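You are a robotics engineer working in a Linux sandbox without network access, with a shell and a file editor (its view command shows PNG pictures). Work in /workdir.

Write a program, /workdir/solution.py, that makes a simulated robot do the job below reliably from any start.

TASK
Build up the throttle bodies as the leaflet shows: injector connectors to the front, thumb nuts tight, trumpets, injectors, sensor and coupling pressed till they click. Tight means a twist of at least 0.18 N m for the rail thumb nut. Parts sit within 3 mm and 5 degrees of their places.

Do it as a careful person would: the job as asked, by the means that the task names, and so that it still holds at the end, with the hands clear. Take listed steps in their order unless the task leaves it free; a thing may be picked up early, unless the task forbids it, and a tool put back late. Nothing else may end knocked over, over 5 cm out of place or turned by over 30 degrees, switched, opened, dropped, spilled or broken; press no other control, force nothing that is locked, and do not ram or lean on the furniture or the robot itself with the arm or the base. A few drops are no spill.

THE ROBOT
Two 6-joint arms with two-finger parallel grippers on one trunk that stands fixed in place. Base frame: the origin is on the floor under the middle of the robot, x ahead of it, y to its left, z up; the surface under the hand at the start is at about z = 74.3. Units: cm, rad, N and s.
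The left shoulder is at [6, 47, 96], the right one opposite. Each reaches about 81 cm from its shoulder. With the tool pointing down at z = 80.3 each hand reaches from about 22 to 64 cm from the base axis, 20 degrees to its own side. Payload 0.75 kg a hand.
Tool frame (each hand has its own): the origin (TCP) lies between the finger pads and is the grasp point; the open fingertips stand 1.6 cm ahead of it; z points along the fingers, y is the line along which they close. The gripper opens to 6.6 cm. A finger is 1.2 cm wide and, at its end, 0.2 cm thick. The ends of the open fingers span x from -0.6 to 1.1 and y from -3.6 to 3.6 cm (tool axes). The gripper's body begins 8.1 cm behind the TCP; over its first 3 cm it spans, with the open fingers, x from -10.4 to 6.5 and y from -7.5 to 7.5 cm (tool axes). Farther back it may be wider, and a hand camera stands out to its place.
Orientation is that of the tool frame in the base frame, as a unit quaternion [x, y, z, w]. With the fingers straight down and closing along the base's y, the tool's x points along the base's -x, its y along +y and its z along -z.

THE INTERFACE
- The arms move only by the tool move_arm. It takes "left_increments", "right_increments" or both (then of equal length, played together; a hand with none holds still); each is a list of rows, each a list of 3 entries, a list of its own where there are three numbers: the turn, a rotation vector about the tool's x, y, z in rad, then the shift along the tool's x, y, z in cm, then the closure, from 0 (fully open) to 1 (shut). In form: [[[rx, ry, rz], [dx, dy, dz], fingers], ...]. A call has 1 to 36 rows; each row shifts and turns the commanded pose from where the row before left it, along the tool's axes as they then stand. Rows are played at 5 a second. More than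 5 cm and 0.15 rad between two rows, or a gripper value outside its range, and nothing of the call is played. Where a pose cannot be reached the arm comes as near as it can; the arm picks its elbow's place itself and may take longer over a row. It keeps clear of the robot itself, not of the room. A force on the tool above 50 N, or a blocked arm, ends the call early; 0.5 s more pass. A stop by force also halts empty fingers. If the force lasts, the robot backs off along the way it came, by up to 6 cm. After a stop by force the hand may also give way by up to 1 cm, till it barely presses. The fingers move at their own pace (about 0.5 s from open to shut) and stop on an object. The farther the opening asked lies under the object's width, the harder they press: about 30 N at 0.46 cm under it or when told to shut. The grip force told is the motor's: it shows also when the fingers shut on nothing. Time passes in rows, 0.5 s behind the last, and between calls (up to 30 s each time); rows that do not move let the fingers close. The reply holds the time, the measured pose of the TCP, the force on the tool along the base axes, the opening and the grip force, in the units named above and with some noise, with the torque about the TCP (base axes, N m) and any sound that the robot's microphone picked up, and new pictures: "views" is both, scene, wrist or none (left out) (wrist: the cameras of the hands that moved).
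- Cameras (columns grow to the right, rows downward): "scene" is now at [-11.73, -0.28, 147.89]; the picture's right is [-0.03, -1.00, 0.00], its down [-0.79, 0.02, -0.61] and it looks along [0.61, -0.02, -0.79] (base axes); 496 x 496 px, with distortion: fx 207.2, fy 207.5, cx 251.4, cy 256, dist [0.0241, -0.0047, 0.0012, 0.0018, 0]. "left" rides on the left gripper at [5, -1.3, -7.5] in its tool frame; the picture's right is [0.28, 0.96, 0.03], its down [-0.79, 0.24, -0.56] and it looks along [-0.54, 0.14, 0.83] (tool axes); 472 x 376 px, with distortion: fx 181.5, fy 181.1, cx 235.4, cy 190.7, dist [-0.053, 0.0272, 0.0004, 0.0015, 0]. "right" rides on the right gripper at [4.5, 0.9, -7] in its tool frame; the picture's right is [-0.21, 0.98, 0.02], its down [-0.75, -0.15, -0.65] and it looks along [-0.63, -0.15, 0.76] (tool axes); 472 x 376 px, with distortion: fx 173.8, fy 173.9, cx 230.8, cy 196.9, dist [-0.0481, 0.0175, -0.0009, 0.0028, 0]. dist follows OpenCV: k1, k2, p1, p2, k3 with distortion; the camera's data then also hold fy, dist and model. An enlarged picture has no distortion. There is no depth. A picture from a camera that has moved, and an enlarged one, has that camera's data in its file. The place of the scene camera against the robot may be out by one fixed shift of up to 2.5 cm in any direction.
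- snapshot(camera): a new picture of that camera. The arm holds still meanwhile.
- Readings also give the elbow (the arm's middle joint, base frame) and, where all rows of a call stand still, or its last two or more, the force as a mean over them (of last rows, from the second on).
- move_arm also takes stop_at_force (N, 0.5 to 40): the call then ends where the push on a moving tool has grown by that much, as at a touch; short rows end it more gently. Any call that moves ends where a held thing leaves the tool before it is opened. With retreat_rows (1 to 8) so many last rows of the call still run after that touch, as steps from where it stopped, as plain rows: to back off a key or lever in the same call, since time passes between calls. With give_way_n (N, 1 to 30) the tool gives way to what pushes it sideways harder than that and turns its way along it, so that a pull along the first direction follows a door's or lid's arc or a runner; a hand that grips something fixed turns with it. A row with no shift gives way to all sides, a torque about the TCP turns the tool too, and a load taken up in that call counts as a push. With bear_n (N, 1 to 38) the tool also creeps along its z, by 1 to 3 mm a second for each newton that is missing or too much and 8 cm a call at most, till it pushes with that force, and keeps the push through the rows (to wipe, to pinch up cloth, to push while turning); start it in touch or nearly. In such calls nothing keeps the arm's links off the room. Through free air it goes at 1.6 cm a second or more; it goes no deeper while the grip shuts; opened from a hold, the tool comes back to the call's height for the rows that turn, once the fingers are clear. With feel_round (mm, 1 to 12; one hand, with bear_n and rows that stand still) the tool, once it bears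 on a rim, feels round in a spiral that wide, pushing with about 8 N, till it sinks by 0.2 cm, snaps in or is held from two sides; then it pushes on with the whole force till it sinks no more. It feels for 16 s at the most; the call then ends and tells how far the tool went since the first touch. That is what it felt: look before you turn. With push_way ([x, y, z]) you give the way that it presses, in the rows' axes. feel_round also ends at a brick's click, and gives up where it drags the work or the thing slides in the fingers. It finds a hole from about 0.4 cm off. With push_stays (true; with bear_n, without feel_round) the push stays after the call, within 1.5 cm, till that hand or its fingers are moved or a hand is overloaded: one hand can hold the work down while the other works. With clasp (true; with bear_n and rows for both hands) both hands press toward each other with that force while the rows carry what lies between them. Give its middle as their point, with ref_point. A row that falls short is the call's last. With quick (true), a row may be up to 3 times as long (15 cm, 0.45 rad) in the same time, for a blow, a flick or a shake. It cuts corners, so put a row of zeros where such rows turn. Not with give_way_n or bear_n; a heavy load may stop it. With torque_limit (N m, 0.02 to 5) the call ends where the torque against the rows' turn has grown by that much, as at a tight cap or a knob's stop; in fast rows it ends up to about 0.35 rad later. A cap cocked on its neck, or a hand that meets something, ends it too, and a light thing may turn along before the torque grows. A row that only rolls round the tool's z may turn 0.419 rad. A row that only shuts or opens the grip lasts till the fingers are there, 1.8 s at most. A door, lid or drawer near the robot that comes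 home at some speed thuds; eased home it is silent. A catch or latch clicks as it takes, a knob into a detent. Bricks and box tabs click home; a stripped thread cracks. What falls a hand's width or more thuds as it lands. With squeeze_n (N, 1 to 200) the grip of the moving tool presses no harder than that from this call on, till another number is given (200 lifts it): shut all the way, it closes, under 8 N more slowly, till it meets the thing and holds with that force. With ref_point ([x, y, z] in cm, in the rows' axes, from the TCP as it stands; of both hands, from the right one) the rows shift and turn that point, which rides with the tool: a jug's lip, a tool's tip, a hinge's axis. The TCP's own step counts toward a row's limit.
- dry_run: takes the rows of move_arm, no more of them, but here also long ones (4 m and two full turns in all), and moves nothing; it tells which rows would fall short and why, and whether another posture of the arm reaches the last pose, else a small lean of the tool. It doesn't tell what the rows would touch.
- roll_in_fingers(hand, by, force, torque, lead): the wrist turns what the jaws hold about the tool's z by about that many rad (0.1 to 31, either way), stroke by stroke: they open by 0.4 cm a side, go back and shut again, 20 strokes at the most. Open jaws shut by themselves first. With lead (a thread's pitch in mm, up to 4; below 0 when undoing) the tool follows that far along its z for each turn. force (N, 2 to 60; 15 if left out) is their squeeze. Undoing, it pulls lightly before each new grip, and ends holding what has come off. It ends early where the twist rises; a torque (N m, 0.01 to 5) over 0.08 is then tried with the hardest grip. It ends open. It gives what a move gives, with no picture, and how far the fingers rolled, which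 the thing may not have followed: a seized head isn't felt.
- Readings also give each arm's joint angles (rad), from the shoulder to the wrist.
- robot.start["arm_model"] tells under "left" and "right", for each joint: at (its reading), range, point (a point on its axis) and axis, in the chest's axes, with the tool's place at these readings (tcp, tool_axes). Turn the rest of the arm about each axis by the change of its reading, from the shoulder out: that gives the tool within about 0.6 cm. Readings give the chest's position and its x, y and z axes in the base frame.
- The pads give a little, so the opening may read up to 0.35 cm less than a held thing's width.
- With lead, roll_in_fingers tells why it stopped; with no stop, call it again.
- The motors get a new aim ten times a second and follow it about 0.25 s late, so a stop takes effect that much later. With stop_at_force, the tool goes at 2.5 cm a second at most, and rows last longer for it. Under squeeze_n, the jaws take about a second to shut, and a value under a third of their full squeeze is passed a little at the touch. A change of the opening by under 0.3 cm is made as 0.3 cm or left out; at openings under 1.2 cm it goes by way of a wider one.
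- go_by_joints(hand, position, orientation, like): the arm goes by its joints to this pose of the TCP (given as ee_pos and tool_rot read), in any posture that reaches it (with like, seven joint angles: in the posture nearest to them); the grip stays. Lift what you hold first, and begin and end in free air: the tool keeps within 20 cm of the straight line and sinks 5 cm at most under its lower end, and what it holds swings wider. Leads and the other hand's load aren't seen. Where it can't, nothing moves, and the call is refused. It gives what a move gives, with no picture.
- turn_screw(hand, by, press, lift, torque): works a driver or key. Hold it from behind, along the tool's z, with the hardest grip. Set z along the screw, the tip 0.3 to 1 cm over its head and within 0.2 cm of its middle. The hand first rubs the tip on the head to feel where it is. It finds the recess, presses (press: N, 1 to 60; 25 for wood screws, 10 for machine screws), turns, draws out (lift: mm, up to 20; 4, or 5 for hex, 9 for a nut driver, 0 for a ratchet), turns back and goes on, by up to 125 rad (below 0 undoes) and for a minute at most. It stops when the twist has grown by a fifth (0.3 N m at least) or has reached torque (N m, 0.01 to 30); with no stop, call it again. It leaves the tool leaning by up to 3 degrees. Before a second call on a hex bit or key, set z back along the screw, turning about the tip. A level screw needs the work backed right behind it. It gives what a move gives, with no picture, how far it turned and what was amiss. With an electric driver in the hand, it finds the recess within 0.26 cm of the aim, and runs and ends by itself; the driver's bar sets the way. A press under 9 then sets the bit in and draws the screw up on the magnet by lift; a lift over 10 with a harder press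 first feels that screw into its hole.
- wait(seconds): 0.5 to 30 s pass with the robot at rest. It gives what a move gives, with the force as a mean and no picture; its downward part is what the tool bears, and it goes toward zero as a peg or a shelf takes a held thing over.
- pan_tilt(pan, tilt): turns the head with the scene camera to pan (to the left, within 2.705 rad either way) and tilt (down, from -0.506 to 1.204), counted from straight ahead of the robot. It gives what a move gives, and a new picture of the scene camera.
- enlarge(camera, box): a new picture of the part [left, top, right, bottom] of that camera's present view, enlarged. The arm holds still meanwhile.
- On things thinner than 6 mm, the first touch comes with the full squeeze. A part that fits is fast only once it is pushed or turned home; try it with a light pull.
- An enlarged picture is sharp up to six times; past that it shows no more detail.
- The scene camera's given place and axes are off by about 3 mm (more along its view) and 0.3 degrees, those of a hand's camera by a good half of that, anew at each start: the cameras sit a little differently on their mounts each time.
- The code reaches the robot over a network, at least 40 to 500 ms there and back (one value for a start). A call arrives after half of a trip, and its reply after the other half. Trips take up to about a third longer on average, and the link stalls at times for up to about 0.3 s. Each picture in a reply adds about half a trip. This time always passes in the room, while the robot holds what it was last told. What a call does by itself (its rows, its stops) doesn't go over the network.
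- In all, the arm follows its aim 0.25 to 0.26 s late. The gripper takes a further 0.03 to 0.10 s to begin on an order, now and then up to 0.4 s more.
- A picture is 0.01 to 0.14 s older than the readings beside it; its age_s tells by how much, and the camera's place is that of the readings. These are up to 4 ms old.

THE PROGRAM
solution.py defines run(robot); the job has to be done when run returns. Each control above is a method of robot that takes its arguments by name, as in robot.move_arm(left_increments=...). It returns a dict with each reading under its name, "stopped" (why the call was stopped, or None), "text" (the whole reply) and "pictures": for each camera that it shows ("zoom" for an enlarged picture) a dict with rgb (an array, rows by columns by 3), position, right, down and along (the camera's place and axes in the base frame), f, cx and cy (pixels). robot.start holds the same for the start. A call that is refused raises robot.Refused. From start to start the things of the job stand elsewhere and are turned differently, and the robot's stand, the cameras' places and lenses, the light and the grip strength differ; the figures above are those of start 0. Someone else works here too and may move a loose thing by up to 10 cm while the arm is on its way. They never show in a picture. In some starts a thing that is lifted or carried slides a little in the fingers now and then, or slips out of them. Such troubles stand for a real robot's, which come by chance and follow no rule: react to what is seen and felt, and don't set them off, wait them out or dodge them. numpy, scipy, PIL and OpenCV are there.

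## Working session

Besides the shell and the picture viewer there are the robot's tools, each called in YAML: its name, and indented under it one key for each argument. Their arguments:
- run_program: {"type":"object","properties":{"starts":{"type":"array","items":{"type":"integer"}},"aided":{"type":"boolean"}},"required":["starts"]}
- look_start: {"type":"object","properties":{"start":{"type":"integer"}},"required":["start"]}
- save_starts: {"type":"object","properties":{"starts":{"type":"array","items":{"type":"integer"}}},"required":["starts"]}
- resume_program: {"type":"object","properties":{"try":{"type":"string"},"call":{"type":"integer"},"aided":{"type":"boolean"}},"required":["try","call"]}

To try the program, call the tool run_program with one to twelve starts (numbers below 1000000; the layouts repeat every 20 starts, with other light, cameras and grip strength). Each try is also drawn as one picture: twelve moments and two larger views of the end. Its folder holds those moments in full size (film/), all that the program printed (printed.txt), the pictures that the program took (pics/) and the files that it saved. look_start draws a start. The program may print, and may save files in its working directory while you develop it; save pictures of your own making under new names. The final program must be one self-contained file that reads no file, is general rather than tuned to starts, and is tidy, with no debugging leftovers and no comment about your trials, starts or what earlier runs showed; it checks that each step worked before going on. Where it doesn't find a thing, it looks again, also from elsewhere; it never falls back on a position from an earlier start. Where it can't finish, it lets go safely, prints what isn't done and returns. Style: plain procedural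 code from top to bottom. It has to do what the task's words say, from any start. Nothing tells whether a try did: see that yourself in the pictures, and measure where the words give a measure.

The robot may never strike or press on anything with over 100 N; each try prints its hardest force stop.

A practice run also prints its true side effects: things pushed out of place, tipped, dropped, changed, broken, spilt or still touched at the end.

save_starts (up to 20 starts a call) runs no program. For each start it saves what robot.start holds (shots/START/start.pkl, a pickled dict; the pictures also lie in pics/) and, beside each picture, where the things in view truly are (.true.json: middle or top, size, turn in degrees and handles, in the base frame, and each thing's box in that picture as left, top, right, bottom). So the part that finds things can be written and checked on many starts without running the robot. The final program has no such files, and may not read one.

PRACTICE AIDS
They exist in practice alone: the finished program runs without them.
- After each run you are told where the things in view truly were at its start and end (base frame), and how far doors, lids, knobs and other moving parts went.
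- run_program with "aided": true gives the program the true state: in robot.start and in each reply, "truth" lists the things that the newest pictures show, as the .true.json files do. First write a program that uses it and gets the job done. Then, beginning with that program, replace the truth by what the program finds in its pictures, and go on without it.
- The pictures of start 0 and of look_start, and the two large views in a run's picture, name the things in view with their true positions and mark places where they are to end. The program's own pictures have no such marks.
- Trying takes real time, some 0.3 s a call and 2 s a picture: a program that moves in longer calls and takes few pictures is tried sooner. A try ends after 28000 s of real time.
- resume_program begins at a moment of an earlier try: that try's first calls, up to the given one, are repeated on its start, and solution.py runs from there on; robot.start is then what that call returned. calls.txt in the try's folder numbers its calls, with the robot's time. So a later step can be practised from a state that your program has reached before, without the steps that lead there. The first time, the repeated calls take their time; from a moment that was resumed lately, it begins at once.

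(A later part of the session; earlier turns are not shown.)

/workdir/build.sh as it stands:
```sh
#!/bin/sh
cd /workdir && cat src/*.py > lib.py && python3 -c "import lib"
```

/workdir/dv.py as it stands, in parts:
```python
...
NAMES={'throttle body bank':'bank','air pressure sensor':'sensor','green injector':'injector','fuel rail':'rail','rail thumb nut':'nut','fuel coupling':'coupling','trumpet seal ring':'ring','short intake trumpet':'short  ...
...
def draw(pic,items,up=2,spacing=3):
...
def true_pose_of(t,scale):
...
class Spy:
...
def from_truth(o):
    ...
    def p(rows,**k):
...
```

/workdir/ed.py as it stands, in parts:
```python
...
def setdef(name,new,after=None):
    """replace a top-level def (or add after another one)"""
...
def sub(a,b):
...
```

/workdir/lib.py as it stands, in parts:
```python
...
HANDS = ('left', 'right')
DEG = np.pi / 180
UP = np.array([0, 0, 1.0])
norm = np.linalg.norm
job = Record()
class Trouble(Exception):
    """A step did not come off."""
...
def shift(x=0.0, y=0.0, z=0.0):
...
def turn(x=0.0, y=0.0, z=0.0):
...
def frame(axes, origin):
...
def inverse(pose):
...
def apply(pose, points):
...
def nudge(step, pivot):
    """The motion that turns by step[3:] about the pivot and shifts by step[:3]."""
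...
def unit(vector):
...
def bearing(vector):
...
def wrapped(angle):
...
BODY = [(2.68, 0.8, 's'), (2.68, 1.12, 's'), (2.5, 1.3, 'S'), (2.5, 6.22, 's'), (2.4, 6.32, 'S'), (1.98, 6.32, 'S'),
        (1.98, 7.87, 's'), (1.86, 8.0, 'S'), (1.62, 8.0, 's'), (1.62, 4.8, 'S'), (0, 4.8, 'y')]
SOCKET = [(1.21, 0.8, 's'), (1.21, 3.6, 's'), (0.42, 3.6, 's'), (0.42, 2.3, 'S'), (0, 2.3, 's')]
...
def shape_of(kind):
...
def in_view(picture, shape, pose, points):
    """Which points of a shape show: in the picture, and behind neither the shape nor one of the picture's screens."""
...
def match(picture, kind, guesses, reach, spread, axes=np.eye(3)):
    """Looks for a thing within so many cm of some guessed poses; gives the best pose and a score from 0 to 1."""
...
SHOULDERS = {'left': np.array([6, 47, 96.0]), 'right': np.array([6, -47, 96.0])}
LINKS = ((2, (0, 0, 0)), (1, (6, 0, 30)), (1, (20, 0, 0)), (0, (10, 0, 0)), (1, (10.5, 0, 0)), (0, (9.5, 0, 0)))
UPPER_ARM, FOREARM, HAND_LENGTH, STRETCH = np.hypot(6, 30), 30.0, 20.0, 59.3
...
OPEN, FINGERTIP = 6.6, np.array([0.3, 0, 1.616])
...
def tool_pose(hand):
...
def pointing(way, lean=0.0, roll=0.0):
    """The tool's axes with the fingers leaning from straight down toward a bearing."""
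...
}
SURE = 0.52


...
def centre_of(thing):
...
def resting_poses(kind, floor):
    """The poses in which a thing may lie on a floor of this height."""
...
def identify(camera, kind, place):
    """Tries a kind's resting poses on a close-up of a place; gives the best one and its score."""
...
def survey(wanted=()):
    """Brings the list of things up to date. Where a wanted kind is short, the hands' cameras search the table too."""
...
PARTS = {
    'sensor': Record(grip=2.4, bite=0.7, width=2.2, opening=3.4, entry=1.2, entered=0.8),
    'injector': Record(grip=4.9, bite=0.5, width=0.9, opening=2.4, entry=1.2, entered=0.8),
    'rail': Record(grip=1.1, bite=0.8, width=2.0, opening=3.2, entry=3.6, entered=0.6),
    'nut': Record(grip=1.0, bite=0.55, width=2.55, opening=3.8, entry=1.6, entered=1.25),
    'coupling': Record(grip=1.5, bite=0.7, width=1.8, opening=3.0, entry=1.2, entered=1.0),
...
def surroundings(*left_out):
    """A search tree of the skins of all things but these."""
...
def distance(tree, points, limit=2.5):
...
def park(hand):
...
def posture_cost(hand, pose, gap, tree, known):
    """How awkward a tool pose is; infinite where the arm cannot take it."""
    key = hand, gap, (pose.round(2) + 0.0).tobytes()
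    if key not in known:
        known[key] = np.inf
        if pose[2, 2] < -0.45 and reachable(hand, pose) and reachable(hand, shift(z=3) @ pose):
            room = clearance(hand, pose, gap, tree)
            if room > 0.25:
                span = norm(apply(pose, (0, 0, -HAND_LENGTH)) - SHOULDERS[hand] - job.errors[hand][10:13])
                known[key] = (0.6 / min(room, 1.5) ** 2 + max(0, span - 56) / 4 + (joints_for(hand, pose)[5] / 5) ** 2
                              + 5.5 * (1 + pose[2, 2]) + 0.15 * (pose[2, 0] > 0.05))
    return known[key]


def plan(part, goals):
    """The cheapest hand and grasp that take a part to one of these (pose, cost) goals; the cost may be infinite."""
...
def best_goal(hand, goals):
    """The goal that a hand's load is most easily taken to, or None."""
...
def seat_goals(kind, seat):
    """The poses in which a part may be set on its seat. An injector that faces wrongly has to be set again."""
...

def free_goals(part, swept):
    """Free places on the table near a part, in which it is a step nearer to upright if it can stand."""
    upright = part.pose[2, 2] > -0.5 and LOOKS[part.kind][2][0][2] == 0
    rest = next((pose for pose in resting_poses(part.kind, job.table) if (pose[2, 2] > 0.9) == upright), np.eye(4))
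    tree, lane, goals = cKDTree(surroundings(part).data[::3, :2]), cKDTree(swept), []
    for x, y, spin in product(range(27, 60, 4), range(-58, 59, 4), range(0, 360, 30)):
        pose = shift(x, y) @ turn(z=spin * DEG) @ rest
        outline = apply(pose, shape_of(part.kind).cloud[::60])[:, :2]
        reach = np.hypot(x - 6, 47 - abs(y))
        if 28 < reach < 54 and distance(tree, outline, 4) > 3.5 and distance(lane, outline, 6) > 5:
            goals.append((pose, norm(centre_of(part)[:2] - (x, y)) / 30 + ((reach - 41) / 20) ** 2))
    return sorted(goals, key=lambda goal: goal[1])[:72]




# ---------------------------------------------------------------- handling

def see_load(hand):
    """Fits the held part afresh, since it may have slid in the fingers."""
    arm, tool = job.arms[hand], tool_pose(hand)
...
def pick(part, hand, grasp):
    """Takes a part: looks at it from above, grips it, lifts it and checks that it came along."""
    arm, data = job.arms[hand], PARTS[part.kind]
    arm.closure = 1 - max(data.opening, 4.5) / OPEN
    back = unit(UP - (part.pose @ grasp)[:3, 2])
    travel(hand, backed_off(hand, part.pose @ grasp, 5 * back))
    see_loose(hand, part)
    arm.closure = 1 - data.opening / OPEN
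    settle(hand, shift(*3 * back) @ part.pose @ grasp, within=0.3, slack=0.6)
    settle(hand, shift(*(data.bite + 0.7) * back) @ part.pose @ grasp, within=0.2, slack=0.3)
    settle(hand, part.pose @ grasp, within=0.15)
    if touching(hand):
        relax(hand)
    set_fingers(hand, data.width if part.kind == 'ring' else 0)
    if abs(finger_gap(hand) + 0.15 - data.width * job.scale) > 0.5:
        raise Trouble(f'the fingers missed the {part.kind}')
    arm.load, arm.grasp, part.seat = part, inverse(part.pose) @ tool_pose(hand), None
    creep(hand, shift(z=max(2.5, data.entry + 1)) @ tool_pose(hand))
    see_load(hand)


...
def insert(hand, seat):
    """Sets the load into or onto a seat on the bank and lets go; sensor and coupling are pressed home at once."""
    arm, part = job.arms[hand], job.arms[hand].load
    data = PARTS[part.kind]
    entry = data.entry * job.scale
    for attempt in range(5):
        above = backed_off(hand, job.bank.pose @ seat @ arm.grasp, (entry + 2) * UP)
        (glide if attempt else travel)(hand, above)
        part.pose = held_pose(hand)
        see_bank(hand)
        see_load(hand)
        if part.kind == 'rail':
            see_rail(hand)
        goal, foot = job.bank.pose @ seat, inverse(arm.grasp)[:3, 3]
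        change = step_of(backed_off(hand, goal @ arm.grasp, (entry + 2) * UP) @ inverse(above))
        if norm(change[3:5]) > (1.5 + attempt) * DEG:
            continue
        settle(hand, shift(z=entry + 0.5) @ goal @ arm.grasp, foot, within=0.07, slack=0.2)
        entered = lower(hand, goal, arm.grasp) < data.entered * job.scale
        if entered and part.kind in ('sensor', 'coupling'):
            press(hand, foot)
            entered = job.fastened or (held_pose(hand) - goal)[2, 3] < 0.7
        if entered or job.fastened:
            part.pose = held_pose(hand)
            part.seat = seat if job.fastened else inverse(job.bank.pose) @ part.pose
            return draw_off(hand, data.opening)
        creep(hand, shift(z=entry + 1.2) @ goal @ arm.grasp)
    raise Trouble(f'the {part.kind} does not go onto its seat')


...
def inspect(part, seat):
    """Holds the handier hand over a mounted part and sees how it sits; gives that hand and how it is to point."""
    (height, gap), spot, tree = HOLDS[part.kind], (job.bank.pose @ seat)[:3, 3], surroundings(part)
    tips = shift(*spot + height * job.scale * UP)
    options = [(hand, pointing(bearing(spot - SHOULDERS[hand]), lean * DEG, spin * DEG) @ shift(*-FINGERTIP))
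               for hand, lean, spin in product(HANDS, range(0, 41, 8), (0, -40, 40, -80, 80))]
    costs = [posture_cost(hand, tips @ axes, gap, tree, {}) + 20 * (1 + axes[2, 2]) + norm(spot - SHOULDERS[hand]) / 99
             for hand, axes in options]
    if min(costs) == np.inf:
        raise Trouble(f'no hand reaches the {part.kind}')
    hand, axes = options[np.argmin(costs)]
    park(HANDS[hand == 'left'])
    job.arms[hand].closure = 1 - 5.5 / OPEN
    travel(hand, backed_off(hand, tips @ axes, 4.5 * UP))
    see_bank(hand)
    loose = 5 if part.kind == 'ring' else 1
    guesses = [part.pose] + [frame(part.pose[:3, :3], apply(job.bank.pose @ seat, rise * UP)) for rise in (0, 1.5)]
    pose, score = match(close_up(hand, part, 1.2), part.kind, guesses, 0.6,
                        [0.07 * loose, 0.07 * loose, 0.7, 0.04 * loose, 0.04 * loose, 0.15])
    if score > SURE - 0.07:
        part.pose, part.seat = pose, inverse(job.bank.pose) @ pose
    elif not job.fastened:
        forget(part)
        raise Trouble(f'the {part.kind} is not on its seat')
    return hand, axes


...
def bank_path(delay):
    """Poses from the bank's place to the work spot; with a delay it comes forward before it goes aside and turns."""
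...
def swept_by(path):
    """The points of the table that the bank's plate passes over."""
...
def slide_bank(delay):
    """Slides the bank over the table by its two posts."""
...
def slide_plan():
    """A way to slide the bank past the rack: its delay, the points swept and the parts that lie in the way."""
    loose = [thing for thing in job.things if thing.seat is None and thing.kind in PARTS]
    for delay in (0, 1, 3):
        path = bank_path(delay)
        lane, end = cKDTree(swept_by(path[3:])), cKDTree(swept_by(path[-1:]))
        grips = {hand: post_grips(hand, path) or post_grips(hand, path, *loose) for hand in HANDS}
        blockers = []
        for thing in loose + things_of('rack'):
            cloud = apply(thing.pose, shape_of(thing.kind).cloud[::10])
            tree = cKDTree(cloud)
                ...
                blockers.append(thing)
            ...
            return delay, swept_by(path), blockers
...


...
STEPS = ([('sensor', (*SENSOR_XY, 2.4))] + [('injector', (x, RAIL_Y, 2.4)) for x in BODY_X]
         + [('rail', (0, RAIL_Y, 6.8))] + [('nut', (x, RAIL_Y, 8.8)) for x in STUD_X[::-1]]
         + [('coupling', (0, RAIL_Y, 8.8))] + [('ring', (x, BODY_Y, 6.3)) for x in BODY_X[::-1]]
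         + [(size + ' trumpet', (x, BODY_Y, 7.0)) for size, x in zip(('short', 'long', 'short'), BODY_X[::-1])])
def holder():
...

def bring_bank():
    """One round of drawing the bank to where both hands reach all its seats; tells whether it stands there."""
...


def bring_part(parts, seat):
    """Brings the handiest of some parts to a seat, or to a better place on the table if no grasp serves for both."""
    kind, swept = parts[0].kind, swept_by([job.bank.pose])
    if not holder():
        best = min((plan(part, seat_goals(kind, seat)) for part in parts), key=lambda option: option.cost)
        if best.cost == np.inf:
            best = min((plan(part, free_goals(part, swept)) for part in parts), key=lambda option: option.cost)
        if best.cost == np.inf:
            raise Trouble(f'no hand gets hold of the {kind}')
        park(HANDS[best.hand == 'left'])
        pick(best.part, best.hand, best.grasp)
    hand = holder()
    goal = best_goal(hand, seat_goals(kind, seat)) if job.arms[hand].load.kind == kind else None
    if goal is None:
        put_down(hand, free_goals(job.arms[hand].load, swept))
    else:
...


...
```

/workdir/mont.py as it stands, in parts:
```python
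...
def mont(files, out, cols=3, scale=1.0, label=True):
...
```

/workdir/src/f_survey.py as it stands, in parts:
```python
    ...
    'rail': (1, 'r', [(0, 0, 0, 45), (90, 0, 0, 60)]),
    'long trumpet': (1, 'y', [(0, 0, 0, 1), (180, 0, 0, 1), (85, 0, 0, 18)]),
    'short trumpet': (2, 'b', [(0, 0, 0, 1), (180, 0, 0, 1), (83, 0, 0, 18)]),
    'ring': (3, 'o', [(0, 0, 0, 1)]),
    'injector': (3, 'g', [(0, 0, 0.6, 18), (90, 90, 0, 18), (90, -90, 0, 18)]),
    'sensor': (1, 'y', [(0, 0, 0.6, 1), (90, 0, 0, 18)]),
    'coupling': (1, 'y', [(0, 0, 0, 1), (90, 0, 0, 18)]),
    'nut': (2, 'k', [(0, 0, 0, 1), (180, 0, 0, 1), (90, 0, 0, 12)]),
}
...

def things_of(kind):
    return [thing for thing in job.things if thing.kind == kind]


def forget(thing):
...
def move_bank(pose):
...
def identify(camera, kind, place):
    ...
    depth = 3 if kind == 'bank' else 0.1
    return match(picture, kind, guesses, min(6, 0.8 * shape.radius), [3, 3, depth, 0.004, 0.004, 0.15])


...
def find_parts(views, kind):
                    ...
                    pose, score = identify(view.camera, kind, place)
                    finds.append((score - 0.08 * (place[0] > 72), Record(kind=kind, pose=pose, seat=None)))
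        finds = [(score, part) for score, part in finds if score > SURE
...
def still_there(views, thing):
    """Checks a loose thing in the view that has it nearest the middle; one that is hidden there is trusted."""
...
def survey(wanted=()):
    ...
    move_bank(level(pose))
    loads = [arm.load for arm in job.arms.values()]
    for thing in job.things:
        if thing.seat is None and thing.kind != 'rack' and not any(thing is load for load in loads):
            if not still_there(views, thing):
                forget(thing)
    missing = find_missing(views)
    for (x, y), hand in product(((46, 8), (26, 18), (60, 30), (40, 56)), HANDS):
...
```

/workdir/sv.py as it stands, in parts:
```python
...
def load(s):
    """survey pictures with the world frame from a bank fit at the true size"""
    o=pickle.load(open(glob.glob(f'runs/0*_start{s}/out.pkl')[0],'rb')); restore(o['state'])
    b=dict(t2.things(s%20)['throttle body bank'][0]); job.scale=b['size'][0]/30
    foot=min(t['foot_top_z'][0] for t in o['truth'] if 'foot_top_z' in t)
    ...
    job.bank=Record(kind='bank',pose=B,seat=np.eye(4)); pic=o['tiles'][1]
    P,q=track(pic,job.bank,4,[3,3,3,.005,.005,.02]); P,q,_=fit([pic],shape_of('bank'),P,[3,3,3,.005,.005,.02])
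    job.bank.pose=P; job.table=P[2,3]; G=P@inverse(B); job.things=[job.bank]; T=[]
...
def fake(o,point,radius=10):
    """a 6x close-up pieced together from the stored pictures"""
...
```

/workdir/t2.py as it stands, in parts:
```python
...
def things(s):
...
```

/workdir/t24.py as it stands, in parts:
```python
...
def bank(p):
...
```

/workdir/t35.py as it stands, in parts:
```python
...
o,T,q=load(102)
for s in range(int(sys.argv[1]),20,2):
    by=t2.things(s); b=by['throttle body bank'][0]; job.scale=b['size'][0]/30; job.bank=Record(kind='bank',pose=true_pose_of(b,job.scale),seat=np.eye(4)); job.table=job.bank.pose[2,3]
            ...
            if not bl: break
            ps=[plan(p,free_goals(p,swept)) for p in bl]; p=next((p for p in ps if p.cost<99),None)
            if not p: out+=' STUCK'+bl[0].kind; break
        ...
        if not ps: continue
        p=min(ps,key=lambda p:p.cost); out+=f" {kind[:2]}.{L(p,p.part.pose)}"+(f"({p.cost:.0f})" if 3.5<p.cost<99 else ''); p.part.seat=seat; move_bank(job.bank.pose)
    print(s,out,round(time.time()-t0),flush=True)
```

```bash
cd /workdir && sed -i "s/    P,q=track(pic,job.bank,4,/    job.greys={'scene':np.median(job.lenses['scene']['rgb'][200:300,120:380],(0,1))}; P,q=match(pic,'bank',[B],4,/" sv.py
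python3 t34.py 0 2>&1 | cut -c1-200 | tail -8 & python3 t34.py 1 2>&1 | cut -c1-200 | tail -8; wait
(timeout 450 python3 t35.py 0 > tmp/o0.txt 2>&1 & timeout 450 python3 t35.py 1 > tmp/o1.txt 2>&1; wait); cat tmp/o0.txt tmp/o1.txt | cut -c1-220 | tail -22
```

```text
102 [-0.01 -0.   -0.    0.  ] 16 maxd 35.6 ['coupling'] zooms 40 19 rack [0.08 2.36]
113 [-0.15  0.03  0.18 -0.  ] 16 maxd 0.2 [] zooms 31 15 rack [0.28 2.21]
116 [ 0.06  0.02 -0.05  0.  ] 16 maxd 0.3 [] zooms 24 14 rack [-0.01  2.45]
101 [ 0.02 -0.01 -0.01 -0.  ] 16 maxd 0.3 [] zooms 42 20 rack [0.13 2.31]
104 [ 0.21 -0.   -0.21 -0.  ] 16 maxd 0.6 [] zooms 31 14 rack [-0.23  2.29]
115 [-0.03  0.    0.04  0.  ] 16 maxd 0.5 [] zooms 39 17 rack [-0.44  2.23]
119 [ 0.02 -0.01 -0.02 -0.  ] 16 maxd 0.4 ['coupling'] zooms 43 22 rack [-0.01  2.37]
107 [-0.23  0.03  0.23 -0.  ] 16 maxd 33.9 ['sensor'] zooms 36 17 rack [0.35 2.55]
0  rinl0/21 rinr0/23 coul0/18 d0 40,16 | se.l8(5) in.l16 in.l16 in.l24 ra.l0 nu.l0 nu.l24 co.l0 ri.l8 ri.r8 ri.r16 sh.r16 lo.r8 sh.r16 13
2  rinr0/12 STUCKcoupling d0 24,16 | se.l0(4) in.l16 in.l8 in.l0 ra.l0 nu.l0 nu.l24 co.XXX ri.r16 ri.r8 ri.r8 sh.r16 lo.r8 sh.r24 11
4  rinr0/21 coul0/18 d0 8,16 | se.l0(4) in.l16 in.l0 in.l0 ra.XXX nu.l0 nu.l16 co.l0 ri.r16 ri.r8 ri.r16 sh.r16 lo.r16 sh.r0 13
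6  rinr0/15 STUCKcoupling d0 56,0 | se.l16(6) in.l24 in.l24 in.r40(4) ra.l8 nu.l0 nu.l24 co.XXX ri.r16 ri.r8 ri.r8 sh.r16 lo.r8 sh.r0 10
8  rinr0/17 coul0/6 nutl0/11 d0 32,16 | se.l0(5) in.l16 in.l0 in.l0 ra.l0 nu.l0 nu.l16 co.l0 ri.r16 ri.r8 ri.r8 sh.r16 lo.r8 sh.r0 14
10  rinr0/17 coul0/8 d0 32,8 | se.l0(4) in.l16 in.l8 in.l16 ra.l0 nu.l0 nu.l24 co.l0 ri.r16 ri.r8 ri.r32(4) sh.r16 lo.r8 sh.r0 10
12  rinl0/22 d0 40,24 | se.l0(4) in.l16 in.l8 in.l24 ra.l0 nu.l0 nu.l24 co.l0 ri.l8 ri.r8 ri.r32(4) sh.r16 lo.r8 sh.r24 9
14  rinr0/6 coul0/18 nutl0/9 d0 56,8 | se.l8(5) in.l16 in.l24 in.l32(4) ra.l0 nu.l0 nu.l24 co.l0 ri.r16 ri.r8 ri.XXX sh.r16 lo.r8 sh.r0 12
16  rail8/16 d0 40,48 | se.l0(5) in.l16 in.l8 in.l16 ra.l0 nu.l0 nu.l24 co.l8 ri.r16 ri.r8 ri.r24(5) sh.r16 lo.r8 sh.r32 8
18  rinr0/21 nutl0/7 nutl0/9 d0 16,8 | se.l0(4) in.l16 in.l0 in.l0 ra.l0 nu.l0 nu.l24 co.l36(5) ri.r16 ri.r8 ri.r24 sh.r16 lo.r8 sh.r0 14
1  rinr0/24 shor8/12 coul0/7 d0 16,32 | se.l8(5) in.l16 in.l8 in.l16 ra.l0 nu.l0 nu.l24 co.l0 ri.r16 ri.r8 ri.r32(4) sh.r16 lo.r8 sh.r0 13
3  rinl0/22 rinr0/16 d0 16,24 | se.l0(5) in.l16 in.l8 in.l0 ra.l0 nu.l0 nu.l16 co.l8 ri.l8 ri.r8 ri.r16 sh.r16 lo.r8 sh.r0 13
5  coul0/16 d0 32,16 | se.l0(5) in.l16 in.l0 in.l0 ra.l0 nu.l0 nu.l24 co.l0 ri.r16 ri.r16 ri.r8 sh.r16 lo.r8 sh.r0 9
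7  rinr0/25 rail0/8 coul8/18 nutl0/18 d0 48,16 | se.l0(4) in.l16 in.l16 in.l24 ra.l0 nu.l0 nu.l16 co.l0 ri.r16 ri.r8 ri.r8 sh.r16 lo.r8 sh.r0 15
9  rinr0/9 coul0/13 d0 32,32 | se.l16(7) in.l24 ra.l0 nu.l0 nu.l16 co.l0 ri.r16 ri.r8 ri.r24 sh.r16 lo.r16 sh.r0 9
11  rinr0/5 rail0/6 coul0/15 d0 32,8 | se.l0(5) in.l16 in.l8 in.l24 ra.l0 nu.l0 nu.l24 co.l0 ri.r16 ri.r8 ri.XXX sh.r16 lo.r8 sh.r0 11
13  rinr0/17 coul0/21 nutl0/8 d0 32,8 | se.l8(5) in.l16 in.l16 in.l24 ra.r32(7) nu.l0 nu.l24 co.l0 ri.r16 ri.r8 ri.r8 sh.r16 lo.r8 sh.r0 13
15  rinr0/19 d0 16,32 | se.l0(5) in.l16 in.l0 in.l0 ra.l24 nu.l0 nu.l16 co.l0 ri.r16 ri.r8 ri.r8 sh.r16 lo.r16 sh.r0 12
17  coul0/17 d0 40,24 | se.l0(4) in.l16 in.l0 in.l0 ra.l0 nu.l0 nu.l24 co.l0 ri.r16 ri.r32(5) ri.r40(5) sh.r16 lo.r8 sh.r16 8
19  rinl0/27 STUCKcoupling d0 16,16 | se.l0(4) in.l16 in.l0 in.l0 ra.l0 nu.l0 nu.l24 co.l36(5) ri.l8 ri.r8 ri.r16 sh.r16 lo.r8 sh.r0 12
```

```bash
cd /workdir && cat > e1.py <<'E'
from ed import *
setdef('grasps','''
def grasps(part):
    """Ways to hold a part, as tool poses in its frame. The rail may be taken askew, as it rolls into the pads."""
    data, up = PARTS[part.kind], part.pose[2, :3]
    if part.kind == 'rail':
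        turns = [turn(x=skew * DEG - np.arctan2(up[1], up[2])) @ turn(z=way)
                 for skew, way in product((0, 12, -12, 22, -22, 30, -30), (0, np.pi))]
    elif abs(up[2]) < 0.7:
        turns = [turn(z=bearing(up)) @ turn(y=np.pi / 2) @ turn(z=way) for way in (0, np.pi)]
    else:
        turns = [turn(x=np.pi * (up[2] < 0)) @ turn(z=way * DEG) for way in range(0, 360, 15)]
    asides = {'rail': ((-2.2, 0), (2.2, 0)), 'ring': ((0, -2.28), (0, 2.28))}.get(part.kind, ((0, 0),))
    foot = apply(part.pose, shape_of(part.kind).cloud)[:, 2].min()
    tips = FINGERTIP + np.array(list(product((-0.5, 0.5), (-data.opening / 2, data.opening / 2), [0])))
    for aside, axes, lean in product(asides, turns, range(-16, 57, 8)):
        grasp = (shift(z=data.grip * job.scale) @ axes @ shift(*np.array(aside) * job.scale) @ pointing(0, lean * DEG)
                 @ shift(*(data.bite * UP - FINGERTIP)))
        yield shift(*up * max(0, foot + 0.15 - apply(part.pose @ grasp, tips)[:, 2].min())) @ grasp
''')
sub("+ 5.5 * (1 + pose[2, 2]) + 0.15 * (pose[2, 0] > 0.05))","+ 5.5 * (1 + pose[2, 2]) + 0.15 * (pose[2, 0] > 0.05) + 8 * abs(pose[2, 1]))")
setdef('free_goals','''
def free_goals(part, swept):
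    """Free places on the table near a part: upright if that can be, else lying with its top toward a shoulder."""
    rests = [pose for pose in resting_poses(part.kind, job.table) if pose[2, 2] < 0.9 or part.kind not in PEGS]
    rests = [max(rests, key=lambda pose: pose[2, 2]), min(rests, key=lambda pose: abs(pose[2, 2]))]
    tree, lane, goals = cKDTree(surroundings(part).data[::3, :2]), cKDTree(swept), []
    for rest in rests[:1 if part.pose[2, 2] > 0.7 else 2]:
        lying, some = rest[2, 2] < 0.9, []
        if lying and abs(part.pose[2, 2]) < 0.7:
            rest = rest @ turn(z=bearing(rest[2]) - bearing(part.pose[2]))
        for x, y, spin in product(range(27, 60, 4), range(-58, 59, 4), range(0, 360, 30)):
            pose = shift(x, y) @ turn(z=spin * DEG) @ rest
            outline = apply(pose, shape_of(part.kind).cloud[::60])[:, :2]
            home = (SHOULDERS[HANDS[y < 0]] - pose[:3, 3])[:2]
            if 28 < norm(home) < 54 and distance(tree, outline, 4) > 3.5 and distance(lane, outline, 6) > 5:
                some.append((pose, norm(centre_of(part)[:2] - (x, y)) / 30 + ((norm(home) - 43) / 20) ** 2
                             + lying * (8 - 3 * pose[:2, 2] @ unit(home))))
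        goals += sorted(some, key=lambda goal: goal[1])[:60]
    return goals
''')
sub("SURE = 0.52\n","PEGS = ('sensor', 'injector')\nSURE = 0.52\n")
sub("""    arm.load, arm.grasp, part.seat = part, inverse(part.pose) @ tool_pose(hand), None
""","""    if part.kind == 'rail':
        skew = wrapped(4 * np.arctan2(grasp[2, 1], grasp[1, 1])) / 4
        part.pose = shift(z=0.7 * abs(skew)) @ part.pose @ nudge(np.r_[0, 0, 0, skew, 0, 0], job.scale * UP)
    arm.load, arm.grasp, part.seat = part, inverse(part.pose) @ tool_pose(hand), None
""")
s=open('t35.py').read()
s=s.replace("""        p=min(ps,key=lambda p:p.cost); out""","""        p=min(ps,key=lambda p:p.cost)
        for _ in range(3):
            if p.cost<99: break
            sw=swept_by([job.bank.pose]); q=plan(p.part,free_goals(p.part,sw)); out+=' S'+L(q,p.part.pose)
            if q.cost>99: break
            a=job.arms[q.hand]; a.load=p.part; a.grasp=q.grasp; job.reply[q.hand+'_finger_gap']=PARTS[kind].width; p.part.pose=best_goal(q.hand,free_goals(p.part,sw)); a.load=None; p=plan(p.part,seat_goals(kind,seat))
        out""").replace("range(int(sys.argv[1]),20,2)","map(int,sys.argv[1:])")
open('t35.py','w').write(s)
E
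python3 e1.py; ./build.sh; python3 t35.py 2 4 6 11 13 14 19 2>&1 | cut -c1-200 | tail &
cat > t36.py <<'E'
from sv import *
lib.park=lambda h:None
i0=lib.identify
for s in (102,107):
    o,T,q=load(s)
    lib.zoom=lambda c,p,r:fake(o,np.array(p,float),r*.6); lib.table_views=lambda:[o['tiles'][k] for k in (1,0,2)]
    def i(c,k,p):
        P,q=i0(c,k,p)
        if k in('sensor','coupling','nut') and q>.45: print(s,k,p.round(0),P[:3,3].round(0),P[2,2].round(1),q.round(2))
        return P,q
    lib.identify=i; lib.survey()
E
python3 t36.py 2>&1 | cut -c1-200 | tail -30; wait
```

```text
102 sensor [ 78. -20.  77.] [ 76. -25.  77.] 0.0 0.51
102 sensor [63. 36. 77.] [59. 34. 76.] 1.0 0.67
102 coupling [32. 16. 77.] [33. 14. 77.] 0.0 0.55
102 coupling [ 57. -10.  77.] [ 55. -13.  77.] 0.0 0.56
102 nut [75.  4. 77.] [74.  4. 77.] -0.0 0.59
102 nut [32. 20. 77.] [32. 20. 76.] 1.0 0.83
102 nut [ 76. -13.  77.] [ 76. -13.  76.] 1.0 0.47
102 nut [ 76. -17.  77.] [ 74. -17.  77.] 0.0 0.52
102 nut [35. 37. 77.] [35. 37. 76.] 1.0 0.83
107 sensor [63. 25. 75.] [59. 24. 75.] 1.0 0.76
107 sensor [ 65. -10.  75.] [65. -7. 75.] 0.0 0.89
107 coupling [63. 25. 75.] [61. 25. 74.] 1.0 0.51
107 coupling [54. 10. 75.] [52.  9. 74.] 1.0 0.78
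107 nut [78.  1. 75.] [78. -1. 76.] -0.0 0.49
107 nut [49. 19. 75.] [49. 20. 74.] 1.0 0.83
107 nut [43. 12. 75.] [43. 12. 74.] 1.0 0.82
107 nut [37. 63. 75.] [38. 64. 76.] -0.0 0.56
2  rinr0/12 coul0/10 d0 24,16 | se.l0(4) in.l16 in.l8 in.l0 ra.l0 nu.l0 nu.l24 co.l40(5) ri.r16 ri.r8 ri.r8 sh.r16 lo.r8 sh.r24 12
4  rinr0/21 coul0/18 d0 8,16 | se.l0(4) in.l16 in.l0 in.l0 ra.l30(11) nu.l0 nu.l16 co.l0 ri.r16 ri.r8 ri.r16 sh.r16 lo.r16 sh.r0 13
6  rinr0/15 cour0/35 d0 56,0 | se.l16(6) in.l24 in.l24 in.r40(4) ra.l8 nu.l0 nu.l24 Sr0 Sr8 Sr8 co.XXX ri.r16 ri.r8 ri.r8 sh.r16 lo.r8 sh.r0 14
11  rinr0/5 rail0/6 coul0/15 d0 32,8 | se.l0(5) in.l16 in.l8 in.l24 ra.l0 nu.l0 nu.l24 co.l0 ri.r16 ri.r8 SXXX ri.XXX sh.r16 lo.r8 sh.r0 13
13  rinr0/17 coul0/22 nutl0/6 d0 32,8 | se.l8(5) in.l16 in.l16 in.l24 ra.r32(7) nu.l0 nu.l24 co.l0 ri.r16 ri.r8 ri.r8 sh.r16 lo.r8 sh.r0 14
14  rinr0/6 coul0/18 nutl0/9 d0 56,8 | se.l8(5) in.l16 in.l24 in.l32(4) ra.l0 nu.l0 nu.l24 co.l0 ri.r16 ri.r8 SXXX ri.XXX sh.r16 lo.r8 sh.r0 12
19  rinl0/27 coul0/3 d0 16,16 | se.l0(4) in.l16 in.l0 in.l0 ra.l0 nu.l0 nu.l24 Sl8 Sl8 Sl8 co.XXX ri.l8 ri.r8 ri.r16 sh.r16 lo.r8 sh.r0 15
```

```bash
cd /workdir && cat > t37.py <<'E'
from sv import *
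for s in range(20):
    by=t2.things(s)
    for n in by:
        for t in by[n]:
            d=np.hypot(t['centre'][0]-6,47-abs(t['centre'][1]))
            if d>66 and n in NAMES and 'bank' not in n: print(s,NAMES[n],t['centre'][:2],round(d,1),end='; ')
o,T,q=load(102)
t=[t for t in T if t.kind=='coupling'][0]; pic=fake(o,centre_of(t)); lib.zoom=lambda *a:pic
P,q=identify('scene','coupling',centre_of(t)); print(q,P[:3,2])
mont([cv2.resize(pic.rgb[208:288,208:288,::-1],None,fx=5,fy=5,interpolation=cv2.INTER_CUBIC),draw(pic,[(shape_of('coupling'),P)],5,2)[1040:1440,1040:1440]],'tmp/a.png')
E
rm tmp/a.png; python3 t37.py 2>&1 | cut -c1-900 | tail
```

```text
1 ring [72.9, -27.1] 69.8; 4 rail [68.9, 21.7] 67.8; 6 injector [58.4, 6.2] 66.4; 6 injector [57.9, 1.8] 68.8; 10 ring [66.9, -13.6] 69.5; 11 ring [70.4, -25.7] 67.8; 12 ring [75.7, -42.4] 69.9; 13 rail [65.2, -9.4] 70.1; 14 ring [73.7, -43.1] 67.8; 14 injector [63.0, 13.5] 66.1; 16 ring [70.0, -24.6] 67.8; 16 short trumpet [67.4, -14.7] 69.4; 17 ring [66.3, -11.2] 70.1; 17 ring [67.1, -21.3] 66.3; 18 ring [68.7, -22.9] 67.2; 0.542121513666212 [-0.65  0.76  0.  ]
```

View /workdir/tmp/a.png

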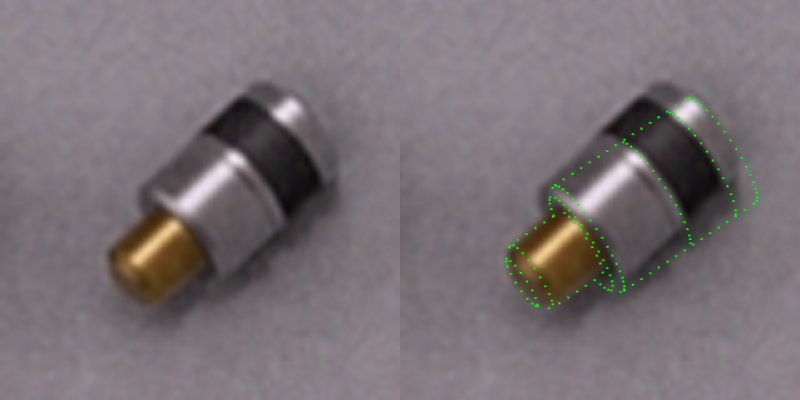

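```bash
cd /workdir && cat > e1.py <<'E'
from ed import *
p='src/f_survey.py'; s=open(p).read(); s=s.replace(', 0, 18)',', 0, 30)').replace('0.6, 18)','0.6, 24)').replace("(90, 0, 0, 12)","(90, 0, 0, 20)"); open(p,'w').write(s)
sub("(1.62, 4.8, 'S')","(1.62, 4.8, 'N')")
sub("""    return match(picture, kind, guesses, min(6, 0.8 * shape.radius), [3, 3, depth, 0.004, 0.004, 0.15])""",
"""    pose, score = match(picture, kind, guesses, min(6, 0.8 * shape.radius), [3, 3, depth, 0.004, 0.004, 0.3])
    return pose, score * min(1, 0.4 + 2.5 * in_view(picture, shape, pose, shape.skin[::5]).mean())""")
sub("""                    finds.append((score - 0.08 * (place[0] > 72), Record(kind=kind, pose=pose, seat=None)))""",
"""                    doubt = 0.08 * (place[0] > 72) + 0.04 * (pose[2, 2] < 0.9)
                    finds.append((score - doubt, Record(kind=kind, pose=pose, seat=None)))""")
sub("""            if 28 < norm(home) < 54 and distance(tree, outline, 4) > 3.5 and distance(lane, outline, 6) > 5:
                some.append((pose, norm(centre_of(part)[:2] - (x, y)) / 30 + ((norm(home) - 43) / 20) ** 2
                             + lying * (8 - 3 * pose[:2, 2] @ unit(home))))""",
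"""            if 28 + 18 * lying < norm(home) < 56 and min(distance(tree, outline, 4), distance(lane, outline, 6) - 1.5) > 3.5:
                some.append((pose, norm(centre_of(part)[:2] - (x, y)) / 30 + ((norm(home) - 43) / 20) ** 2
                             + lying * (12 - 3 * pose[:2, 2] @ unit(home) + 4 * unit(home)[0])))""")
setdef('bring_bank','''
def set_aside(part, swept):
    """Takes a part to a free place off some points; if it is hemmed in, the neighbour on the robot's side instead."""
    if not holder():
        best = plan(part, free_goals(part, swept))
        others = [thing for thing in loose_parts() if thing is not part]
        if best.cost == np.inf and others:
            place = centre_of(part)[:2]
            lane = place + np.arange(20)[:, None] * unit(SHOULDERS[HANDS[int(place[1] < 0)]][:2] - place)
            part, swept = min(others, key=lambda thing: norm(centre_of(thing)[:2] - lane[6])), np.vstack([swept, lane])
            best = plan(part, free_goals(part, swept))
        if best.cost == np.inf:
            raise Trouble(f'no hand gets hold of the {part.kind}')
        pick(best.part, best.hand, best.grasp)
    put_down(holder(), free_goals(job.arms[holder()].load, swept))


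def bring_bank():
    """One round of drawing the bank to where both hands reach all its seats; tells whether it stands there."""
    survey(PARTS)
    if len(bank_path(0)) < 6:
        return True
    delay, swept, blockers = slide_plan()
    if blockers or holder():
        set_aside(max(blockers, key=lambda part: shape_of(part.kind).centre[2], default=None), swept)
    else:
        slide_bank(delay)
    return False
''')
setdef('bring_part','''
def bring_part(parts, seat):
    """Brings the handiest of some parts to a seat, or to a better place on the table if no grasp serves for both."""
    kind, goal = parts[0].kind, None
    if not holder():
        best = min((plan(part, seat_goals(kind, seat)) for part in parts), key=lambda option: option.cost)
        if best.cost < np.inf:
            pick(best.part, best.hand, best.grasp)
    if holder() and job.arms[holder()].load.kind == kind:
        goal = best_goal(holder(), seat_goals(kind, seat))
    if goal is None:
        set_aside(parts[0], swept_by([job.bank.pose]))
    else:
        insert(holder(), inverse(job.bank.pose) @ goal)
''')
sub("""    arm.closure = 1 - max(data.opening, 4.5) / OPEN
""","""    park(HANDS[hand == 'left'])
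    arm.closure = 1 - max(data.opening, 4.5) / OPEN
""")
sub("""    loose = [thing for thing in job.things if thing.seat is None and thing.kind in PARTS]
""","""    loose = loose_parts()
""")
setdef(None,'''
def loose_parts():
    return [thing for thing in job.things if thing.seat is None and thing.kind != 'rack']
''',after='things_of')
sub("""    loads = [arm.load for arm in job.arms.values()]
    for thing in job.things:
        if thing.seat is None and thing.kind != 'rack' and not any(thing is load for load in loads):
            if not still_there(views, thing):
                forget(thing)
""","""    for part in loose_parts():
        if not any(part is arm.load for arm in job.arms.values()) and not still_there(views, part):
            forget(part)
""")
E
python3 e1.py; ./build.sh
cat > t35.py <<'E'
from sv import *
import sys
o,T,q=load(102); out=[]
def pick(part,h,g):
    a=job.arms[h]; a.load=part; a.grasp=g; job.reply[h+'_finger_gap']=PARTS[part.kind].width; out.append(f" {part.kind[:2]}.{h[0]}{np.degrees(np.arccos(-(part.pose@g)[2,2])):.0f}")
def put_down(h,goals):
    a=job.arms[h]; g=best_goal(h,goals); out.append(f"/{norm(g[:2,3]-a.load.pose[:2,3]):.0f}"+'L'*int(g[2,2]<.9)); a.load.pose=g; a.load=None
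def insert(h,seat):
    a=job.arms[h]; a.load.seat=seat@shift(z=-2.1*(a.load.kind=='ring')); a.load=None; move_bank(job.bank.pose); out.append('')
def slide(d): out.append(f' d{d} |'); move_bank(bank_path(0)[-1])
lib.pick=pick; lib.put_down=put_down; lib.insert=insert; lib.slide_bank=slide; lib.survey=lambda *a:None
for s in map(int,sys.argv[1:]):
    by=t2.things(s); b=by['throttle body bank'][0]; job.scale=b['size'][0]/30; job.bank=Record(kind='bank',pose=true_pose_of(b,job.scale),seat=np.eye(4)); job.table=job.bank.pose[2,3]
    from_truth(dict(bank=b,truth=[t for L in by.values() for t in L])); t0=time.time(); out.clear()
    try:
        for _ in range(9):
            if bring_bank(): break
        for kind,place in STEPS:
            seat=shift(*np.array(place)*job.scale); ps=[p for p in things_of(kind) if p.seat is None]
            for _ in range(4*bool(ps)):
                bring_part(ps,seat)
                if not out[-1]: break
    except Trouble as e: out.append(str(e))
    print(s,''.join(out),round(time.time()-t0),flush=True)
E
python3 t35.py 2 6 11 14 19 2>&1 | cut -c1-200 | tail & python3 t36.py 2>&1 | cut -c1-200 | tail -30; wait
```

```text
102 sensor [ 78. -20.  77.] [ 76. -25.  77.] -0.0 0.52
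102 sensor [63. 36. 77.] [59. 34. 76.] 1.0 0.68
102 coupling [32. 16. 77.] [34. 14. 77.] 0.0 0.69
102 nut [75.  4. 77.] [75.  3. 77.] 0.0 0.55
102 nut [32. 20. 77.] [32. 20. 76.] 1.0 0.83
102 nut [ 76. -13.  77.] [ 76. -13.  76.] 1.0 0.47
102 nut [ 76. -17.  77.] [ 75. -17.  77.] -0.0 0.54
102 nut [35. 37. 77.] [35. 37. 76.] 1.0 0.83
107 sensor [63. 25. 75.] [59. 24. 75.] 1.0 0.76
107 coupling [54. 10. 75.] [52.  9. 74.] 1.0 0.78
107 nut [77. -4. 75.] [77. -5. 76.] 0.0 0.45
107 nut [78.  1. 75.] [78.  3. 76.] -0.0 0.53
107 nut [49. 19. 75.] [49. 20. 74.] 1.0 0.83
107 nut [43. 12. 75.] [43. 12. 74.] 1.0 0.82
107 nut [37. 63. 75.] [38. 64. 76.] -0.0 0.55
2  co.l0/30L ri.r0/12 d0 | se.l0 in.l16 in.l8 in.l0 ra.l0 nu.l0 nu.l24 co.l48 ri.r16 ri.r8 ri.r8 sh.r16 lo.r8 sh.r24 12
6  co.l8/42L ri.r0/15 d0 | se.l16 in.l24 in.l24 in.r40 ra.l8 nu.l0 nu.l24 co.l40 ri.r16 ri.r8 ri.r8 sh.r16 lo.r8 sh.r0 11
11  co.l0/7 ra.l0/10 ri.r0/5 d0 | se.l0 in.l16 in.l8 in.l24 ra.l0 nu.l0 nu.l24 co.l0 ri.r16 ri.r8 lo.r8/14 ri.r32 sh.r16 lo.r8 sh.r0 13
14  co.l0/18 nu.l0/9 ri.r0/6 d0 | se.l8 in.l16 in.l24 in.l32 ra.l0 nu.l0 nu.l24 co.l0 ri.r16 ri.r8 lo.r8/15 ri.r32 sh.r16 lo.r8 sh.r0 12
19  co.l0/18L ri.l0/23 d0 | se.l0 in.l16 in.l0 in.l0 ra.l0 nu.l0 nu.l24 co.l0/0L co.l0/0L co.l0/0L co.l0/0L ri.l8 ri.r8 ri.r16 sh.r16 lo.r8 sh.r0 14
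```

```bash
cd /workdir && cat > e1.py <<'E'
from ed import *
setdef('free_goals','''
def free_goals(part, swept):
    """Free places on the table near a part: upright if that can be, else lying so that the next grasp can right it."""
    rests = [pose for pose in resting_poses(part.kind, job.table) if pose[2, 2] < 0.9 or part.kind not in PEGS]
    rests = [max(rests, key=lambda pose: pose[2, 2]), min(rests, key=lambda pose: abs(pose[2, 2]))]
    tree, lane, goals = surroundings(part), cKDTree(swept), []
    ground = cKDTree(tree.data[::3, :2])
    for rest in rests[:1 if part.pose[2, 2] > 0.7 else 2]:
        lying, some = rest[2, 2] < 0.9, []
        if lying and abs(part.pose[2, 2]) < 0.7:
            rest = rest @ turn(z=bearing(rest[2]) - bearing(part.pose[2]))
        for x, y, spin in product(range(27, 60, 4), range(-58, 59, 4), range(0, 360, 30)):
            pose, hand = shift(x, y) @ turn(z=spin * DEG) @ rest, HANDS[y < 0]
            outline, reach = apply(pose, shape_of(part.kind).cloud[::60])[:, :2], norm(SHOULDERS[hand][:2] - (x, y))
            if 28 < reach < 56 and distance(ground, outline, 4) > 3.5 and distance(lane, outline, 6) > 5:
                cost = norm(centre_of(part)[:2] - (x, y)) / 30 + ((reach - 43) / 20) ** 2
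                if lying:
                    righting = shift(x, y, job.table + 1.5) @ pointing(bearing(-pose[:, 2]), 48 * DEG)
                    cost += 8 + min(6, posture_cost(hand, righting, PARTS[part.kind].opening, tree, {}))
                some.append((pose, cost))
        goals += sorted(some, key=lambda goal: goal[1])[:60]
    return goals
''')
E
python3 e1.py; ./build.sh; python3 t35.py 2 6 19 2>&1 | cut -c1-200 | tail
```

```text
2  co.l0/8L ri.r0/12 d0 | se.l0 in.l16 in.l8 in.l0 ra.l0 nu.l0 nu.l24 co.l0/0L co.l0/0L co.l0/0L co.l0/0L ri.r16 ri.r8 ri.r8 sh.r16 lo.r8 sh.r24 21
6  co.l8/26L ri.r0/15 d0 | se.l16 in.l24 in.l24 in.r40 ra.l8 nu.l0 nu.l24 co.l0/0L co.l0/0L co.l0/0L co.l0/0L ri.r16 ri.r8 ri.r8 sh.r16 lo.r8 sh.r0 19
19  co.l0/3L ri.l0/27 d0 | se.l0 in.l16 in.l0 in.l0 ra.l0 nu.l0 nu.l24 co.l0/0L co.l0/0L co.l0/0L co.l0/0L ri.l8 ri.r8 ri.r16 sh.r16 lo.r8 sh.r0 20
```

run_program:
  starts: [103,115]

```text
start 103: the program ran to its end; ended at 2388 s after 1256 calls; force stops 0; side effects: none; picture: runs/030_start103/film.png
truly, at the start (base frame, cm): trumpet seal ring middle [31.4, 5.0, 73.8]; trumpet seal ring middle [29.3, -7.5, 73.8]; trumpet seal ring middle [66.0, -35.2, 73.8]; fuel rail middle [54.7, 35.8, 75.0], turned -111.0 degrees; short intake trumpet middle [52.4, -21.5, 75.4], turned -158.0 degrees; green injector middle [61.6, 36.0, 76.6], turned -96.0 degrees; long intake trumpet middle [48.9, -46.2, 76.4], turned 171.0 degrees; green injector middle [61.1, 31.4, 76.6], turned -96.0 degrees; short intake trumpet middle [49.9, -29.5, 75.4], turned 118.0 degrees; green injector middle [60.6, 26.9, 76.6], turned -96.0 degrees; air pressure sensor middle [62.7, 40.5, 76.0], turned -96.0 degrees; fuel coupling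 middle [31.2, 19.0, 75.1], turned 30.0 degrees; rail thumb nut middle [45.0, 31.5, 74.2], turned 94.0 degrees; rail thumb nut middle [38.5, 34.0, 74.2], turned 69.0 degrees; throttle body bank middle [50.8, 3.6, 78.4], turned -85.0 degrees
truly, at the end (base frame, cm): trumpet seal ring middle [36.2, 8.5, 79.7]; trumpet seal ring middle [36.2, 1.3, 79.7]; trumpet seal ring middle [36.3, -6.0, 79.7]; fuel rail middle [31.0, 1.0, 81.5], turned 91.0 degrees; short intake trumpet middle [36.3, 8.4, 82.1], turned -125.0 degrees; green injector middle [30.6, -6.2, 78.3], turned -90.0 degrees; long intake trumpet middle [36.4, 1.2, 83.2], turned -129.0 degrees; green injector middle [30.4, 8.4, 78.3], turned -92.0 degrees; short intake trumpet middle [49.9, -29.5, 75.4], turned 118.0 degrees; green injector middle [30.5, 1.1, 78.3], turned -88.0 degrees; air pressure sensor middle [36.9, 13.8, 77.8], turned -122.0 degrees; fuel coupling middle [31.0, 1.0, 83.5], turned 68.0 degrees; rail thumb nut middle [31.2, -10.0, 82.6], turned -47.0 degrees; rail thumb nut middle [30.9, 12.2, 82.6], turned -87.0 degrees
714 Trying again: the ring is not in the fingers as it should be
776 Trying again: the ring is not in the fingers as it should be
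946 Trying again: the ring is not in the fingers as it should be
1010 Trying again: the ring is not in the fingers as it should be
1165 Trying again: the bank is not where it was
1172 Trying again: the bank is not where it was
1179 Trying again: the bank is not where it was
1186 Trying again: the bank is not where it was
1193 Trying again: the bank is not where it was
1200 Trying again: the bank is not where it was
1207 Trying again: the bank is not where it was
1214 Trying again: the bank is not where it was
1221 Trying again: the bank is not where it was
1228 Trying again: the bank is not where it was
1235 Trying again: the bank is not where it was
1242 Trying again: the bank is not where it was
1249 Trying again: the bank is not where it was
FAILED 12 long trumpet
done 1256 real 3770 cpu 89

start 115: the program ran to its end; ended at 2934 s after 1740 calls; force stops 0; side effects: tb seal2 is still touched; picture: runs/030_start115/film.png
truly, at the start (base frame, cm): trumpet seal ring middle [30.8, -3.3, 74.6]; trumpet seal ring middle [54.2, -26.4, 74.6]; trumpet seal ring middle [52.7, -47.2, 74.6]; fuel rail middle [59.9, 11.9, 75.8], turned -80.0 degrees; short intake trumpet middle [65.6, -38.4, 76.1], turned 103.0 degrees; green injector middle [52.8, 37.8, 77.4], turned -84.0 degrees; long intake trumpet middle [64.6, -26.0, 77.2], turned 95.0 degrees; green injector middle [53.3, 33.4, 77.4], turned -84.0 degrees; short intake trumpet middle [50.7, -18.2, 76.1], turned 111.0 degrees; green injector middle [53.8, 28.9, 77.4], turned -84.0 degrees; air pressure sensor middle [52.9, 42.3, 76.8], turned -84.0 degrees; fuel coupling middle [33.0, 26.6, 75.9], turned 76.0 degrees; rail thumb nut middle [44.5, 28.3, 75.0], turned -133.0 degrees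; rail thumb nut middle [33.0, 40.4, 75.0], turned 114.0 degrees; throttle body bank middle [49.3, 5.2, 79.1], turned -64.0 degrees
truly, at the end (base frame, cm): trumpet seal ring middle [40.6, -21.9, 74.6]; trumpet seal ring middle [38.5, -56.8, 74.7]; trumpet seal ring middle [39.5, -58.3, 99.0]; fuel rail middle [32.7, -1.5, 82.1], turned -89.0 degrees; short intake trumpet middle [65.6, -38.4, 76.1], turned 103.0 degrees; green injector middle [32.1, 5.6, 79.0], turned -91.0 degrees; long intake trumpet middle [64.6, -26.0, 77.2], turned 95.0 degrees; green injector middle [32.2, -1.5, 79.0], turned -90.0 degrees; short intake trumpet middle [50.7, -18.2, 76.1], turned 111.0 degrees; green injector middle [32.3, -8.6, 79.0], turned -88.0 degrees; air pressure sensor middle [38.4, 11.0, 78.5], turned -114.0 degrees; fuel coupling middle [32.7, -1.5, 84.1], turned 74.0 degrees; rail thumb nut middle [32.5, 9.4, 83.2], turned 138.0 degrees; rail thumb nut middle [32.9, -12.3, 83.2], turned 103.0 degrees
431 Trying again: the rail is not where it was
1017 Trying again: the ring is not in the fingers as it should be
1083 Trying again: the ring is not in the fingers as it should be
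1145 Trying again: no ring is to be found
1199 Trying again: no ring is to be found
1253 Trying again: no ring is to be found
1309 Trying again: no ring is to be found
1362 Trying again: no ring is to be found
1416 Trying again: no ring is to be found
1470 Trying again: no ring is to be found
1525 Trying again: no ring is to be found
1581 Trying again: no ring is to be found
1634 Trying again: no ring is to be found
1688 Trying again: no ring is to be found
1738 Trying again: no ring is to be found
FAILED 8 ring
done 1740 real 5451 cpu 100
```

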